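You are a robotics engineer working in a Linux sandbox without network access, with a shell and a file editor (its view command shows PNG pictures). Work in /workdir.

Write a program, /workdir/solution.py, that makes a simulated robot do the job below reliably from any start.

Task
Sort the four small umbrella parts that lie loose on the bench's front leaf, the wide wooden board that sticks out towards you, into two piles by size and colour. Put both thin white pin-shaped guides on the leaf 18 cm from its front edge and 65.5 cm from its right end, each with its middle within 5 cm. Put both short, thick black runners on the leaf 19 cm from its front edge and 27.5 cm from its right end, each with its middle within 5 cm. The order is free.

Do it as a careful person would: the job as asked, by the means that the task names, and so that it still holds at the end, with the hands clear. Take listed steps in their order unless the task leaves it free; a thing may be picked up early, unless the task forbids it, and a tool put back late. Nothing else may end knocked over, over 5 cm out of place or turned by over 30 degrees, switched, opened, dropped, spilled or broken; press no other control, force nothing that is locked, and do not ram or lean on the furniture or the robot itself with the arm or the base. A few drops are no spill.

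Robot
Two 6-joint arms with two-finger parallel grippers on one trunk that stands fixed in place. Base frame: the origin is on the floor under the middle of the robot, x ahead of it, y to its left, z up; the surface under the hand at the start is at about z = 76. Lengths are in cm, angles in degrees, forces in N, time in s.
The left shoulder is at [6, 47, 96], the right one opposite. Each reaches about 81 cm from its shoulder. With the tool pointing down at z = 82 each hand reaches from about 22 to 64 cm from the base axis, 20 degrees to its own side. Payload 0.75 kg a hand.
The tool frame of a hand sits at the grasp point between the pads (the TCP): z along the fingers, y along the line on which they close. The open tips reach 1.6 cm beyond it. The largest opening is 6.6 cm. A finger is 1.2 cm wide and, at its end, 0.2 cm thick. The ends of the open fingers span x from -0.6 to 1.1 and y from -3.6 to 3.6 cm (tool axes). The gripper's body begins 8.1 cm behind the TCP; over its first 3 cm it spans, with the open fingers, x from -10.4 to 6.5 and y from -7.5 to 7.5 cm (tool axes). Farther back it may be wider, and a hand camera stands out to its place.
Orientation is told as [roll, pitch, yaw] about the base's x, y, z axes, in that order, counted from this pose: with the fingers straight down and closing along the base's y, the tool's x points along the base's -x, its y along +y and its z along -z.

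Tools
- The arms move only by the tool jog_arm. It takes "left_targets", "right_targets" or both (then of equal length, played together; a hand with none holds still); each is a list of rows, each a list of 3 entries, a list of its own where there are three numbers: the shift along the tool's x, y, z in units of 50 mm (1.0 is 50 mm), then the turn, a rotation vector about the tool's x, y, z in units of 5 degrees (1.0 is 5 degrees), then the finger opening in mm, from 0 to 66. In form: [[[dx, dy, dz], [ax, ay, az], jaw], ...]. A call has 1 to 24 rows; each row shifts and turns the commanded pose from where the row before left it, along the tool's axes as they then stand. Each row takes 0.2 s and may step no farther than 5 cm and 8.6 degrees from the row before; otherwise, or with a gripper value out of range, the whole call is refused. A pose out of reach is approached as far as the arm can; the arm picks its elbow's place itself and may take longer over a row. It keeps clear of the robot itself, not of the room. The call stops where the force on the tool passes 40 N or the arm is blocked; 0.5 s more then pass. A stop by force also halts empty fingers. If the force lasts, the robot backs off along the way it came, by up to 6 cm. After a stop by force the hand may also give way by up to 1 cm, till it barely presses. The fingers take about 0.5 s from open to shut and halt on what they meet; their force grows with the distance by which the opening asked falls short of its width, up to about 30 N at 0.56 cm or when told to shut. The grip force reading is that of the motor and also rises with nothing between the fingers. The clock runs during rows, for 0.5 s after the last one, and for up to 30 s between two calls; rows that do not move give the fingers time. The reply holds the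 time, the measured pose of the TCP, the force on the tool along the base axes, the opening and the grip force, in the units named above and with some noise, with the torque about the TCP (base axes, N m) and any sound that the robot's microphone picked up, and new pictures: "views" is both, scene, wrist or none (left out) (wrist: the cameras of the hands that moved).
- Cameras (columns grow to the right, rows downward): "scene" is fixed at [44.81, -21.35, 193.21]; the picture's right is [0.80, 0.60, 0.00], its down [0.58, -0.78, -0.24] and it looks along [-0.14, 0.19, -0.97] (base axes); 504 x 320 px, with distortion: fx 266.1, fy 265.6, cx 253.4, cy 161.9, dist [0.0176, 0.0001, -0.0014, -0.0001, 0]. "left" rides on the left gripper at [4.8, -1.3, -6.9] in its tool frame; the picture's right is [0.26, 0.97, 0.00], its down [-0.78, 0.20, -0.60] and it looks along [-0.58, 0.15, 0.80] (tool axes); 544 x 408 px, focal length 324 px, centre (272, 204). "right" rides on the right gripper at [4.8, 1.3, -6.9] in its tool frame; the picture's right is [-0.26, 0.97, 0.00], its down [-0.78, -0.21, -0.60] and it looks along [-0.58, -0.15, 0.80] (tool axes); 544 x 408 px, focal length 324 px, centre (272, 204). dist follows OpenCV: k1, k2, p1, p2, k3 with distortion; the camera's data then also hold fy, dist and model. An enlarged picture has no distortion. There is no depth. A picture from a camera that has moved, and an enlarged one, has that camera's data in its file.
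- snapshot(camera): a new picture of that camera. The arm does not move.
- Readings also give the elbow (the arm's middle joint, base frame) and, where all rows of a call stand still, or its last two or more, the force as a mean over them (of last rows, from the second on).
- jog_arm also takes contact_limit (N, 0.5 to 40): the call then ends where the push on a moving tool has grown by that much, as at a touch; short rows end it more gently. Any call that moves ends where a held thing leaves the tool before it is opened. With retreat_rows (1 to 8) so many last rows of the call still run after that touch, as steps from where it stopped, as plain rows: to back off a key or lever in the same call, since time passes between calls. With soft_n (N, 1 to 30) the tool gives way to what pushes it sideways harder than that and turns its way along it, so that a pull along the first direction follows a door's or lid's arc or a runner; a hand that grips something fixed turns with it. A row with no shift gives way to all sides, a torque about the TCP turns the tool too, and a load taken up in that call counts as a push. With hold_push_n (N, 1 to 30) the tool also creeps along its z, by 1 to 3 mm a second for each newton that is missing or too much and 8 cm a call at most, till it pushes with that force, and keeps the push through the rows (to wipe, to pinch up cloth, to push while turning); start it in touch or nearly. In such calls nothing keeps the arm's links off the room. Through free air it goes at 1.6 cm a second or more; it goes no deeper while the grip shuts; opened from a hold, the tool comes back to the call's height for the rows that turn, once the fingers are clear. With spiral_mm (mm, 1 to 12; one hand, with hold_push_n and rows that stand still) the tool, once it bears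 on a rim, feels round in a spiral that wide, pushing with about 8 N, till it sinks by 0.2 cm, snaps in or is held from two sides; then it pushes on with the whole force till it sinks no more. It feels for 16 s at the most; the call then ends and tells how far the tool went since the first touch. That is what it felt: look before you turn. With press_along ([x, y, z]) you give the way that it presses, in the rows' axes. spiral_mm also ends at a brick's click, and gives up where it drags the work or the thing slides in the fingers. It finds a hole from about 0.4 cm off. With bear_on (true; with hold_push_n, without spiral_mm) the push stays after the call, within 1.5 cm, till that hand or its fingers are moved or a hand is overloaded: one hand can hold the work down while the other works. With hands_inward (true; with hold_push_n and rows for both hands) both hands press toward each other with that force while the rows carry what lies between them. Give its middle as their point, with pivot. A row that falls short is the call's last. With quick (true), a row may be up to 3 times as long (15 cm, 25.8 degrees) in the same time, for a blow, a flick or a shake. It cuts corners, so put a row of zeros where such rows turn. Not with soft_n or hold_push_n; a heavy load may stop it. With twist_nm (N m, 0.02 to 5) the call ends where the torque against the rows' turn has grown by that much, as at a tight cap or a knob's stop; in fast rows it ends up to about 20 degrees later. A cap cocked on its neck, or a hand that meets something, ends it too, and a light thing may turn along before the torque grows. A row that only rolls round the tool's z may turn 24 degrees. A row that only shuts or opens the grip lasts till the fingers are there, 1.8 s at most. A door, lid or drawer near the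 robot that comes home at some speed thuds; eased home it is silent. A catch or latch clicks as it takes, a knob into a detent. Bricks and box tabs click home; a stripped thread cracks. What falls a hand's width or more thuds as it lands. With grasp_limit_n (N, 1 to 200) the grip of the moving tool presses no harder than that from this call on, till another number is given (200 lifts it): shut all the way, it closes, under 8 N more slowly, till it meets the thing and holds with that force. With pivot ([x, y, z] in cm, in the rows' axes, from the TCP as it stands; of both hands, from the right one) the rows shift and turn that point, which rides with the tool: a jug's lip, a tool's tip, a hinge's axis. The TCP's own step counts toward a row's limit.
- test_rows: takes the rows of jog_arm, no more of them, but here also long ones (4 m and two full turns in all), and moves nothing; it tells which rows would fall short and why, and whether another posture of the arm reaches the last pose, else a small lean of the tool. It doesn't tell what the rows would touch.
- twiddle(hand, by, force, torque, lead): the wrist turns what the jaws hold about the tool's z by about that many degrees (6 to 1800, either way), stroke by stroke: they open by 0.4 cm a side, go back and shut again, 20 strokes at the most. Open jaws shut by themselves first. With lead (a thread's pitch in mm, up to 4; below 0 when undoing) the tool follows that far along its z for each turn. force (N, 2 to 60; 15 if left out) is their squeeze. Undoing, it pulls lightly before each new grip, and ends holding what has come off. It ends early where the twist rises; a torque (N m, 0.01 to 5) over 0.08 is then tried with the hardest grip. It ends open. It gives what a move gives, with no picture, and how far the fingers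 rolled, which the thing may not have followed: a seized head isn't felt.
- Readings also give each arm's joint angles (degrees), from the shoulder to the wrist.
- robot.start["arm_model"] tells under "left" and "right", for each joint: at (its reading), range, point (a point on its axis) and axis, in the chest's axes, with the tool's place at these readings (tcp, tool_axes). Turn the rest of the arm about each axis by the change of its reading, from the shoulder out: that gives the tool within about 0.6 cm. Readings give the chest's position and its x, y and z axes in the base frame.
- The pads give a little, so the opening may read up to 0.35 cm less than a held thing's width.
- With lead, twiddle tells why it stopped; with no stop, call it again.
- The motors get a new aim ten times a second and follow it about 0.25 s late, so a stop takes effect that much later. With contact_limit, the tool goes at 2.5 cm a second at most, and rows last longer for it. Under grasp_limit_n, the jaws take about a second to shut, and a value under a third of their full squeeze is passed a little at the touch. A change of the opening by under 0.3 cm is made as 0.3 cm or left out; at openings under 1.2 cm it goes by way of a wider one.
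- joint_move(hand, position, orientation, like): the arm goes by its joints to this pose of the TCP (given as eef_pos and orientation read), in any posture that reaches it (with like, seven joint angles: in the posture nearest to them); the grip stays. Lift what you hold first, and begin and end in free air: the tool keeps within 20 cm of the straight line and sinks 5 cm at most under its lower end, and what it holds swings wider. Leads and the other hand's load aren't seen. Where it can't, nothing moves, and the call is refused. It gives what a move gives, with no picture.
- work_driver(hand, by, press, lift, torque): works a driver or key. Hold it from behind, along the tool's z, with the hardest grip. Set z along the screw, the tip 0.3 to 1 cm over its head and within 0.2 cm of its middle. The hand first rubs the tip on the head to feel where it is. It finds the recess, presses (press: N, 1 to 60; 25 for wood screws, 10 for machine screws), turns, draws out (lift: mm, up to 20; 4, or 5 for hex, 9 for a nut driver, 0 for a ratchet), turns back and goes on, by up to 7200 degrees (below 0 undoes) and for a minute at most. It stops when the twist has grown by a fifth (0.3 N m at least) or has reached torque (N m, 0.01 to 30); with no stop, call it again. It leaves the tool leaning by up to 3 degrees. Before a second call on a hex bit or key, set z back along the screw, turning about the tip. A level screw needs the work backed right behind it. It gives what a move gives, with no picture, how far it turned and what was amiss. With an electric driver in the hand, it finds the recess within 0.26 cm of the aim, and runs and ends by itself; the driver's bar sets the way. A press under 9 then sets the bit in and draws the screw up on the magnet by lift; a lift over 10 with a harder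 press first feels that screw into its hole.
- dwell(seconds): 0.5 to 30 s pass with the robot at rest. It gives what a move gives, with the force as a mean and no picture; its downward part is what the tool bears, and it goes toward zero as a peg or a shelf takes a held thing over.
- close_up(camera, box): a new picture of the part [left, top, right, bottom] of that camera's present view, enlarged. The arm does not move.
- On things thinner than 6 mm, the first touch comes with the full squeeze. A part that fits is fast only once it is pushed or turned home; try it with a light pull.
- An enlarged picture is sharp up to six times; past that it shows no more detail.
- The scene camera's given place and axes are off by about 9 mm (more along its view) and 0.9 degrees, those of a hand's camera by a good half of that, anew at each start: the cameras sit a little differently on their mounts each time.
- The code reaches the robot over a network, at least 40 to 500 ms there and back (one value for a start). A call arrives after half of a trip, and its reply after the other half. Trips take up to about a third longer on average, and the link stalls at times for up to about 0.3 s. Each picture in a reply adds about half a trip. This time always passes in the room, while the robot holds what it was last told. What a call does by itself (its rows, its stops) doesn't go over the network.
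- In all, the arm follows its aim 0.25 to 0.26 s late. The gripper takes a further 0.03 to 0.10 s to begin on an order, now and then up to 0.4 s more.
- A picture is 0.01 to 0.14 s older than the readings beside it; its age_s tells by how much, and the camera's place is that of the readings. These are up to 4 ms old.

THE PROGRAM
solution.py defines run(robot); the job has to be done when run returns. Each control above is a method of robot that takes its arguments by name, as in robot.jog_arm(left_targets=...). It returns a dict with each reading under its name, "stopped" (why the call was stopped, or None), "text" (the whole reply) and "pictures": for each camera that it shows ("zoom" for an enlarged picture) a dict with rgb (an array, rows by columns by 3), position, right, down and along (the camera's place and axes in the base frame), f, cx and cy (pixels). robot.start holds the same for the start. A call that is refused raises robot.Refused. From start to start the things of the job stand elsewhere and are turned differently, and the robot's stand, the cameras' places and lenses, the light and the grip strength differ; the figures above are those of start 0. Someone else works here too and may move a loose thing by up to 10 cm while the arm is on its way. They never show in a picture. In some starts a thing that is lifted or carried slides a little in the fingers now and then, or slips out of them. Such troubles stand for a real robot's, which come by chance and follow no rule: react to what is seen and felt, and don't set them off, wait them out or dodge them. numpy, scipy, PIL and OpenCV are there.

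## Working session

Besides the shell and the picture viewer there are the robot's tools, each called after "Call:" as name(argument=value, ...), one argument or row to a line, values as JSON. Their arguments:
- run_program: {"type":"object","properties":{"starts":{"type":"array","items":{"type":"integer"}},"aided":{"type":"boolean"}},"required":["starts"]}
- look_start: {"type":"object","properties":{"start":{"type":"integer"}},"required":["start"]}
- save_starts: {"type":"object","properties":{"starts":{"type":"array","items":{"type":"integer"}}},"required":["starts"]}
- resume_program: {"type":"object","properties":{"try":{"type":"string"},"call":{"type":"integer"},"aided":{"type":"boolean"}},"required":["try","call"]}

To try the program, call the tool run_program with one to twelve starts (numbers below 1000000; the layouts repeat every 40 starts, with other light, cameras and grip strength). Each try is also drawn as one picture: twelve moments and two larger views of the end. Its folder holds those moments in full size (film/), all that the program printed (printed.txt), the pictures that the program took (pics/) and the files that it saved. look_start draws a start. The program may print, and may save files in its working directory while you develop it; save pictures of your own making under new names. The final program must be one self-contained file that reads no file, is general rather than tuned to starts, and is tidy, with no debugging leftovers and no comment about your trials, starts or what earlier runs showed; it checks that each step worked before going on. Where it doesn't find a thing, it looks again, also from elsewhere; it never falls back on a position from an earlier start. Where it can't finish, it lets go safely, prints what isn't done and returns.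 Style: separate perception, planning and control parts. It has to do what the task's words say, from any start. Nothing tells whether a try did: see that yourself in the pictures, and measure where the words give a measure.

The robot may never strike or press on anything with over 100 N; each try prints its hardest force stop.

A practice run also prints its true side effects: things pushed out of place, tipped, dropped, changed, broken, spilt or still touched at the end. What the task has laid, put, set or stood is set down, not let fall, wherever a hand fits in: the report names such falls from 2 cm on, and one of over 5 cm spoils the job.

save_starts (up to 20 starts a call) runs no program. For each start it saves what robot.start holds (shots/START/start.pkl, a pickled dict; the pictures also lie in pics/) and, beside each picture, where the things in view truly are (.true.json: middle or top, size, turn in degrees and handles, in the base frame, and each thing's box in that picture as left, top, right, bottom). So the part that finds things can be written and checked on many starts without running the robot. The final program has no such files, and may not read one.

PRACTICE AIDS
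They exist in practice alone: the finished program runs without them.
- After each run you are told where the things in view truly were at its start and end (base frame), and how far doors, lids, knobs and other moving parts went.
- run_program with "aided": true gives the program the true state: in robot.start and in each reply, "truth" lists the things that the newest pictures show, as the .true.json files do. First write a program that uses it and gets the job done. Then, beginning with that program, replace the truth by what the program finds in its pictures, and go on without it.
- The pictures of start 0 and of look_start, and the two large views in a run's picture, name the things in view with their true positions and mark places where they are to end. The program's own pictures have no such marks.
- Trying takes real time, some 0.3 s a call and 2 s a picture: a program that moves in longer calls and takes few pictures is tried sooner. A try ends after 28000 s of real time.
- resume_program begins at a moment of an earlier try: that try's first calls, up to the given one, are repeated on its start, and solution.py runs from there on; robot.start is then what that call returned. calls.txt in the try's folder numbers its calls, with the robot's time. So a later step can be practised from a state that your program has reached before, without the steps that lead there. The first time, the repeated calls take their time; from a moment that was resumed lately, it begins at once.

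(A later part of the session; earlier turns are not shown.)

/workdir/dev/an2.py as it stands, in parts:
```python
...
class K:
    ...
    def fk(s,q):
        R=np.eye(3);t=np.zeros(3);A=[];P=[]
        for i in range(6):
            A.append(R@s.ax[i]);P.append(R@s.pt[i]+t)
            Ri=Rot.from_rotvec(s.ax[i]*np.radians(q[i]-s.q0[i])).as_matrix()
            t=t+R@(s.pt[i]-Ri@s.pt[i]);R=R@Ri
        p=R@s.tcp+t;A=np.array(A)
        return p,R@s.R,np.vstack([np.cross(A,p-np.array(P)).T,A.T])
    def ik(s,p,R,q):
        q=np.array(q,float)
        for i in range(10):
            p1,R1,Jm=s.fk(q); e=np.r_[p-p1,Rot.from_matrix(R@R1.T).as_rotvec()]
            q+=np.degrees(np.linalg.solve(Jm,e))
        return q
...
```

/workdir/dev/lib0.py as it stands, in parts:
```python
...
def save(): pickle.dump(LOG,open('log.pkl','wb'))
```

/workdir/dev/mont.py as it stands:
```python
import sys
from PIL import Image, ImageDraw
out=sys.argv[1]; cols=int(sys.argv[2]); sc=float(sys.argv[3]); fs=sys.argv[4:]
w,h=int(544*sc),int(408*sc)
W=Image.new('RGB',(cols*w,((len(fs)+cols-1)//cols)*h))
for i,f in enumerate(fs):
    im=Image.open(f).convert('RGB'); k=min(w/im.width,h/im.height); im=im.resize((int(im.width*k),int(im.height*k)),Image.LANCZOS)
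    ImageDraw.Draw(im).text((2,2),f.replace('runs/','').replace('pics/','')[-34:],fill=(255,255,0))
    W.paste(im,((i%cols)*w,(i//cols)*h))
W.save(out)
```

```bash
cd /workdir; python3 dev/mont.py dev/m.png 4 0.75 $(ls runs/005_start8/pics/*.png | grep -v 000_); cd dev; python3 - <<'E'
import pickle,numpy as np
from an2 import *
L=pickle.load(open('../runs/005_start8/log.pkl','rb'))
for t,s,r in L:
    if t=='test' and s=='left':
        print(s,r[0])
        for x,o in r[1]: print('  ',x,o if x==28 and r[0]==0 else o['text'][:150].replace('\n',' | '))
for st in (3,8):
    m,D=pickle.load(open(f'../runs/005_start{st}/D.pkl','rb'))
    for side in('left','right'):
        k=K(m[side]); DD=[d for d in D if d[0]==side]; print(st,side)
        for i in range(0,len(DD),9):
            def lead(d):
                q=np.array(d[5])[J]; return (k.ik(d[1],d[2],q)-k.ik(d[3],d[4],q))[[1,2,4]]
            d=DD[i+4]
            print('  reach %.0f'%np.hypot(d[3][0]-6,abs(d[3][1]-(47 if side=='left' else -47))),np.array(d[5])[[1,3,5]],'down',(lead(DD[i+3])+lead(DD[i+4]))/2,'up',(lead(DD[i+7])+lead(DD[i+8]))/2)
E
```

```text
left 0
   28 {'stopped': None, 'text': 'every row is in reach', 'every row is in reach': ''}
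   26 every row is in reach
   25 every row is in reach
   24 every row is in reach
   23 every row is in reach
   22 every row is in reach
   21 every row is in reach
left 90
   28 every row is in reach
   26 every row is in reach
   25 every row is in reach
   24 every row is in reach
   23 every row is in reach
   22 every row is in reach
   21 left hand would fall short: row 2 (row 2: the arm would meet the robot's body; short by 2.7 cm and 0.0 degrees; no clear posture reaches the last pose
left -90
   28 every row is in reach
   26 every row is in reach
   25 every row is in reach
   24 every row is in reach
   23 every row is in reach
   22 every row is in reach
   21 left hand would fall short: row 2 (row 2: the arm would meet the robot's body; short by 2.8 cm and 0.0 degrees; no clear posture reaches the last pose
3 left
  reach 30 [  4.7 129.5  44.7] down [0.99 0.05 0.1 ] up [-1.01 -0.78  0.82]
  reach 38 [ 16.8 111.3  51. ] down [0.71 0.16 0.13] up [-1.47 -0.72  0.86]
  reach 45 [27.4 93.2 58.6] down [ 0.75  0.2  -0.11] up [-1.7  -0.65  0.61]
  reach 52 [40.2 70.  69.1] down [ 0.28  0.96 -0.53] up [-2.23 -0.03  0.11]
  reach 57 [52.4 47.2 79.9] down [ 0.16  0.91 -0.47] up [-1.76 -0.76  0.52]
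  reach 62 [52.3 48.6 63.6] down [-0.17  0.67 -0.45] up [-2.2  -0.31  0.11]
  reach 68 [54.7 48.8 43.1] down [ 0.52  0.39 -0.51] up [-2.66  0.06 -0.15]
  reach 50 [ 22.9 107.5  18.9] down [ 0.65  0.31 -0.21] up [-1.67 -0.41  0.28]
3 right
  reach 30 [  4.9 129.1  45. ] down [ 0.71  0.47 -0.16] up [-0.68 -0.87  0.64]
  reach 38 [ 16.8 110.9  51.5] down [ 0.64  0.64 -0.45] up [-1.29 -0.41  0.35]
  reach 45 [27.1 93.2 58.9] down [ 1.    0.21 -0.31] up [-1.47 -0.7   0.62]
  reach 52 [39.9 70.5 68.8] down [ 0.62  0.36 -0.18] up [-1.76 -0.77  0.63]
  reach 57 [52.3 46.9 80.2] down [ 0.26  1.15 -0.71] up [-1.91 -0.36  0.21]
  reach 62 [52.  48.8 63.8] down [ 0.29  0.96 -0.89] up [-2.07  0.17 -0.2 ]
  reach 68 [54.9 48.4 43.4] down [ 0.22  0.97 -0.89] up [-2.54  0.13 -0.2 ]
  reach 50 [ 22.9 107.3  19.2] down [ 0.67  0.52 -0.49] up [-1.52 -0.48  0.29]
8 left
  reach 30 [  4.8 129.   45.1] down [ 0.76  0.57 -0.24] up [-1.42 -0.35  0.53]
  reach 38 [ 16.8 110.9  51.3] down [ 0.56  0.58 -0.18] up [-1.71 -0.54  0.61]
  reach 45 [27.3 93.4 58.5] down [ 0.7   0.21 -0.01] up [-1.69 -0.88  0.72]
  reach 52 [40.2 70.1 69. ] down [ 0.43  0.7  -0.32] up [-2.14 -0.49  0.39]
  reach 57 [52.5 47.  79.9] down [ 0.3   0.65 -0.25] up [-1.8  -0.26  0.26]
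  reach 62 [52.6 48.2 63.8] down [-0.44  1.17 -0.64] up [-2.44 -0.01 -0.05]
  reach 68 [55.2 48.1 43.4] down [-0.13  1.26 -0.83] up [-3.12  0.6  -0.48]
  reach 50 [ 23.3 107.1  19.1] down [ 0.24  0.75 -0.44] up [-1.97 -0.33  0.15]
8 right
  reach 30 [  4.9 129.1  44.9] down [ 0.74  0.42 -0.07] up [-1.07 -0.69  0.8 ]
  reach 38 [ 16.9 110.9  51.3] down [ 0.61  0.61 -0.32] up [-1.47 -0.77  0.88]
  reach 45 [27.5 92.9 58.7] down [ 0.66  0.41 -0.13] up [-1.28 -0.94  0.62]
  reach 52 [40.  70.2 69. ] down [ 0.54  0.59 -0.33] up [-1.94 -0.44  0.43]
  reach 57 [52.2 46.9 80.1] down [ 0.35  1.03 -0.58] up [-1.63 -0.34  0.27]
  reach 62 [52.4 48.1 63.9] down [-0.14  1.27 -0.83] up [-2.08 -0.63  0.36]
  reach 68 [54.7 48.6 43.2] down [ 0.44  0.74 -0.73] up [-2.56  0.52 -0.47]
  reach 50 [ 22.8 107.5  18.8] down [ 0.81  0.2  -0.02] up [-1.48 -0.51  0.48]
```

View /workdir/dev/m.png

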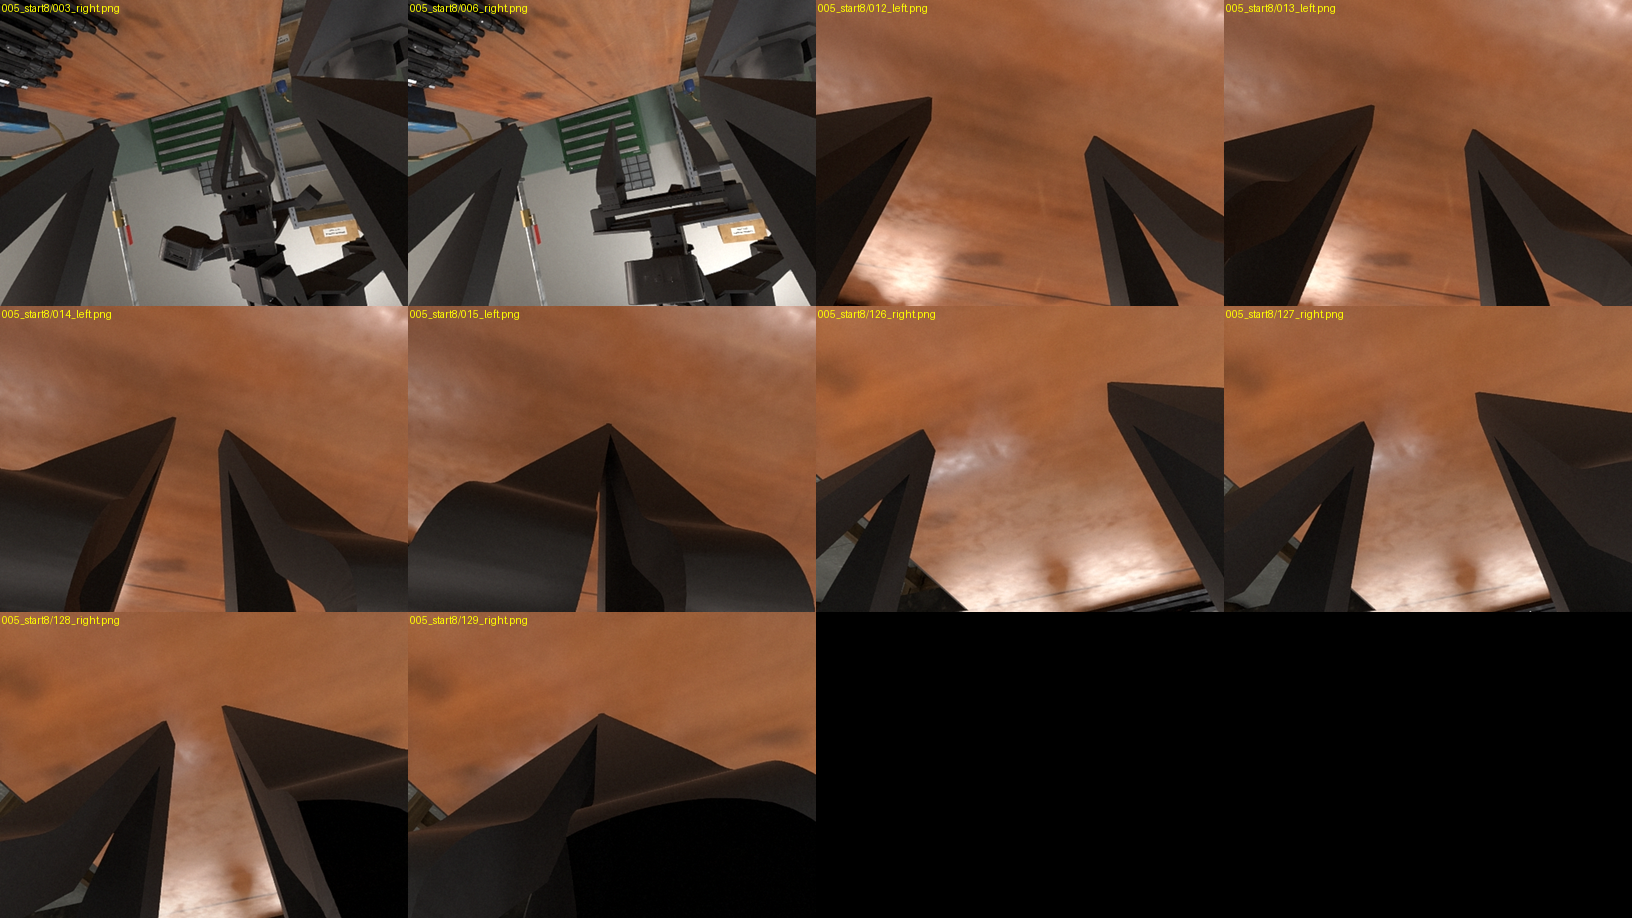

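```bash
cd /workdir/dev; cat > an3.py <<'E'
import pickle,numpy as np,glob
from an2 import *
for frac in (0.3,0.5,0.7):
  rec=[]
  for n,f in enumerate(sorted(glob.glob('../runs/00[45]_*/D.pkl'))):
    m,D=pickle.load(open(f,'rb'))
    for side in('left','right'):
        k=K(m[side]); p0,Rs,_=k.fk(k.q0); sag=np.degrees(np.arccos(-Rs[2,2]/np.linalg.norm(Rs[:,2])))
        pc,Rc,_=k.fk(k.q0-sag*np.array([0,frac,1-frac,0,0,0])); Rc=np.diag([-1.,1,-1])
        M=Rc@Rs.T; prev=None
        for d in [d for d in D if d[0]==side]:
            q=np.array(d[5])[J]; qc=k.ik(pc+M@(d[1]-p0),M@d[2],q); qm=k.ik(d[3],d[4],q)
            if prev is not None and d[-1] not in('far',): rec.append(np.r_[qm-prev,qc-qm,np.hypot(d[3][0]-6,abs(d[3][1]-(47 if side=='left' else -47))),n*2+(side=='left')])
            prev=qm
  rec=np.array(rec); print('frac',frac)
  for j in (0,1,2,4,5):
    for sg in (1,-1):
        r=rec[sg*rec[:,j]>0.25]; A=np.c_[np.ones(len(r)),(r[:,12]-50)/10]; c=np.linalg.lstsq(A,r[:,6+j],rcond=None)[0]
        print('  joint',j,sg,len(r),c,'res %.2f'%np.std(A@c-r[:,6+j]),end='')
    print()
E
python3 an3.py
cat > fing.py <<'E'
import pickle,numpy as np,cv2,glob
from scipy.optimize import least_squares
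from scipy.spatial.transform import Rotation as Rot
from scipy import ndimage as ndi
np.set_printoptions(precision=2,suppress=True,linewidth=150)
R0=np.diag([-1.,1,-1])
items=[]
def add(r,side,key):
    p=r['pictures'][side]; R=Rot.from_euler('xyz',r[side+'_orientation'],degrees=True).as_matrix()@R0
    C=R.T@np.stack([p['right'],p['down'],p['along']],1); c=R.T@(p['position']-np.array(r[side+'_eef_pos']))
    items.append(dict(key=key,rgb=p['rgb'],C=C,c=c,o=r[side+'_opening'],side=side))
for s in range(20):
    d=pickle.load(open(f'../shots/{s}/start.pkl','rb'))
    for side in('left','right'): add(d,side,(s,side))
for s in (3,8):
    for t,side,r in pickle.load(open(f'../runs/005_start{s}/log.pkl','rb')):
        if t=='jaw' and r[side+'_opening']>1: add(r,side,(s,side))
print(items[0]['c'],items[0]['C'].round(4).tolist(),items[1]['c'])
# tip corner = dark point furthest along the tool x direction
for it in items:
    red=cv2.GaussianBlur(it['rgb'][...,0],(0,0),1).astype(float); thr=0.55*np.median(red[:120])
    m=cv2.morphologyEx((red<thr).astype('u1'),cv2.MORPH_OPEN,np.ones((3,3),'u1'))
    it['m']=m
pickle.dump(items,open('fing.pkl','wb'))
E
python3 fing.py
```

```text
frac 0.3
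  joint 0 1 178 [ 0.14 -0.09] res 0.09  joint 0 -1 175 [-0.2  -0.09] res 0.08
  joint 1 1 312 [ 0.5  -0.09] res 0.20  joint 1 -1 237 [-1.95 -0.37] res 0.18
  joint 2 1 406 [-0.24 -0.16] res 0.27  joint 2 -1 367 [-1.25 -0.17] res 0.29
  joint 4 1 379 [0.42 0.04] res 0.24  joint 4 -1 412 [-0.2   0.06] res 0.20
  joint 5 1 177 [ 0.22 -0.13] res 0.33  joint 5 -1 182 [-0.14 -0.1 ] res 0.26
frac 0.5
  joint 0 1 178 [ 0.14 -0.09] res 0.09  joint 0 -1 175 [-0.2  -0.09] res 0.08
  joint 1 1 312 [ 0.33 -0.12] res 0.20  joint 1 -1 237 [-2.11 -0.38] res 0.18
  joint 2 1 406 [ 0.   -0.06] res 0.26  joint 2 -1 367 [-1.   -0.07] res 0.26
  joint 4 1 379 [ 0.35 -0.02] res 0.23  joint 4 -1 412 [-0.27 -0.  ] res 0.20
  joint 5 1 177 [ 0.22 -0.13] res 0.32  joint 5 -1 182 [-0.14 -0.1 ] res 0.26
frac 0.7
  joint 0 1 178 [ 0.14 -0.09] res 0.08  joint 0 -1 175 [-0.2  -0.09] res 0.07
  joint 1 1 312 [ 0.16 -0.16] res 0.21  joint 1 -1 237 [-2.27 -0.4 ] res 0.18
  joint 2 1 406 [0.24 0.03] res 0.26  joint 2 -1 367 [-0.76  0.03] res 0.25
  joint 4 1 379 [ 0.28 -0.09] res 0.23  joint 4 -1 412 [-0.34 -0.06] res 0.19
  joint 5 1 177 [ 0.23 -0.13] res 0.31  joint 5 -1 182 [-0.14 -0.1 ] res 0.25
[ 4.8  -1.12 -6.97] [[0.2555, -0.776, -0.5766], [0.9669, 0.2041, 0.1538], [-0.0017, -0.5967, 0.8024]] [ 4.78  1.37 -7.02]
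```

```bash
cd /workdir/dev; cat > fing2.py <<'E'
import pickle,numpy as np,cv2
from scipy.optimize import least_squares
from scipy import ndimage as ndi
from PIL import Image
np.set_printoptions(precision=3,suppress=True,linewidth=150)
items=pickle.load(open('fing.pkl','rb'))
for side in('left','right'):
    c=np.array([i['c'] for i in items if i['side']==side]); print(side,c.mean(0),c.std(0),np.array([i['C'] for i in items if i['side']==side]).std(0).max())
keys=sorted({i['key'] for i in items})
def edges(g,o):
    xa,xb,t0,dxb,dyb,dxf,dyf=g; E=[]
    for s in(-1,1):
        A=np.array([xa,s*(o/2+t0),1.6]);B=np.array([xb,s*o/2,1.6]);A2=np.array([xa,s*o/2,1.6])
        E+=[(A+3.0*np.array([dxb,s*dyb,-1]),A,s),(A2,B,s),(B,B+2.5*np.array([dxf,s*dyf,-1]),s)]
    return E
def pr(it,d,P):
    q=(P-it['c']-d)@it['C']; return 323.8*q[...,:2]/q[...,2:]+[271.5,203.5]
T=np.linspace(.12,.88,8)[:,None]
def pts(it,g,d):
    U=[];N=[]
    for a,b,s in edges(g,it['o']):
        u=pr(it,d,a+(b-a)*T); t=u[-1]-u[0]; t/=np.linalg.norm(t); U.append(u); N.append(np.tile(-s*np.array([t[1],-t[0]]),(len(T),1)))
    return np.vstack(U),np.vstack(N)
g=np.array([.5,-.5,.15,.2,.3,-.2,0]); D={}
for it in items:
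    it['L']=np.log(cv2.GaussianBlur(it['rgb'][...,0].astype('f4'),(0,0),1)+40)
    if it['key'] in D: continue
    best=-9
    for dx in np.arange(-1,1.01,.1):
      for dy in np.arange(-1,1.01,.1):
        U,N=pts(it,g,np.array([dx,dy,0])); f=lambda U: ndi.map_coordinates(it['L'],U.T[::-1],order=1,mode='nearest')
        sc=np.mean(f(U+7*N)-f(U-7*N))
        if sc>best: best=sc;D[it['key']]=np.array([dx,dy,0])
for R in (12,8,4,3):
    for it in items:
        U,N=pts(it,g,D[it['key']]); ts=np.arange(-R,R+.01,.25)
        P=U[:,None]+ts[None,:,None]*N[:,None]; v=ndi.map_coordinates(it['L'],[P[...,1],P[...,0]],order=1,mode='nearest')
        gr=v[:,4:]-v[:,:-4]; it['obs']=U+ts[2:-2][gr.argmax(1)][:,None]*N; it['w']=gr.max(1)>0.06
    def res(x):
        out=[]
        for it in items:
            k=keys.index(it['key']); U,N=pts(it,x[:7],x[7+3*k:10+3*k]); out.append(((U-it['obs'])*N).sum(1)*it['w'])
        return np.concatenate(out+[x[7:]/0.3,x[7:].reshape(-1,3).mean(0)*30,[x[6]*100]])
    x=least_squares(res,np.r_[g,np.concatenate([D[k] for k in keys])],loss='soft_l1',max_nfev=12).x
    g=x[:7]; D={k:x[7+3*i:10+3*i] for i,k in enumerate(keys)}; r=res(x); print(g,np.median(np.abs(r[r!=0])))
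for side in('left','right'):
    d=np.array([D[k] for k in keys if k[1]==side]); print(side,d.mean(0),d.std(0),np.abs(d).max(0))
ims=[]
for it in items[4:8]+items[-8:]:
    im=it['rgb'].copy(); U,N=pts(it,g,D[it['key']])
    for u in U: cv2.circle(im,tuple(np.round(u).astype(int)),1,(0,255,0),-1)
    ims.append(im[60:300,60:460])
Image.fromarray(np.vstack([np.hstack(ims[i:i+4]) for i in range(0,12,4)])).save('m.png')
E
time python3 fing2.py
```

```text
left [ 4.791 -1.129 -6.951] [0.058 0.024 0.076] 0.0011071740500749512
right [ 4.798  1.378 -7.04 ] [0.016 0.014 0.02 ] 0.0009489112243742831
[ 0.486 -0.459  0.235  0.201  0.444 -0.353  0.093] 0.42961477538165654
[ 0.771 -0.185  0.224  0.203  0.44  -0.354  0.096] 0.4104266598868765
[ 0.773 -0.187  0.214  0.202  0.441 -0.356  0.098] 0.44072507500207037
[ 0.78  -0.186  0.199  0.2    0.448 -0.358  0.098] 0.3998353804777883
left [ 0.041 -0.133  0.053] [0.445 0.351 0.429] [0.68  0.811 0.843]
right [-0.04  -0.166  0.144] [0.303 0.321 0.417] [0.645 0.852 0.872]
real	0m32.969s
user	0m35.116s
sys	0m0.216s
```

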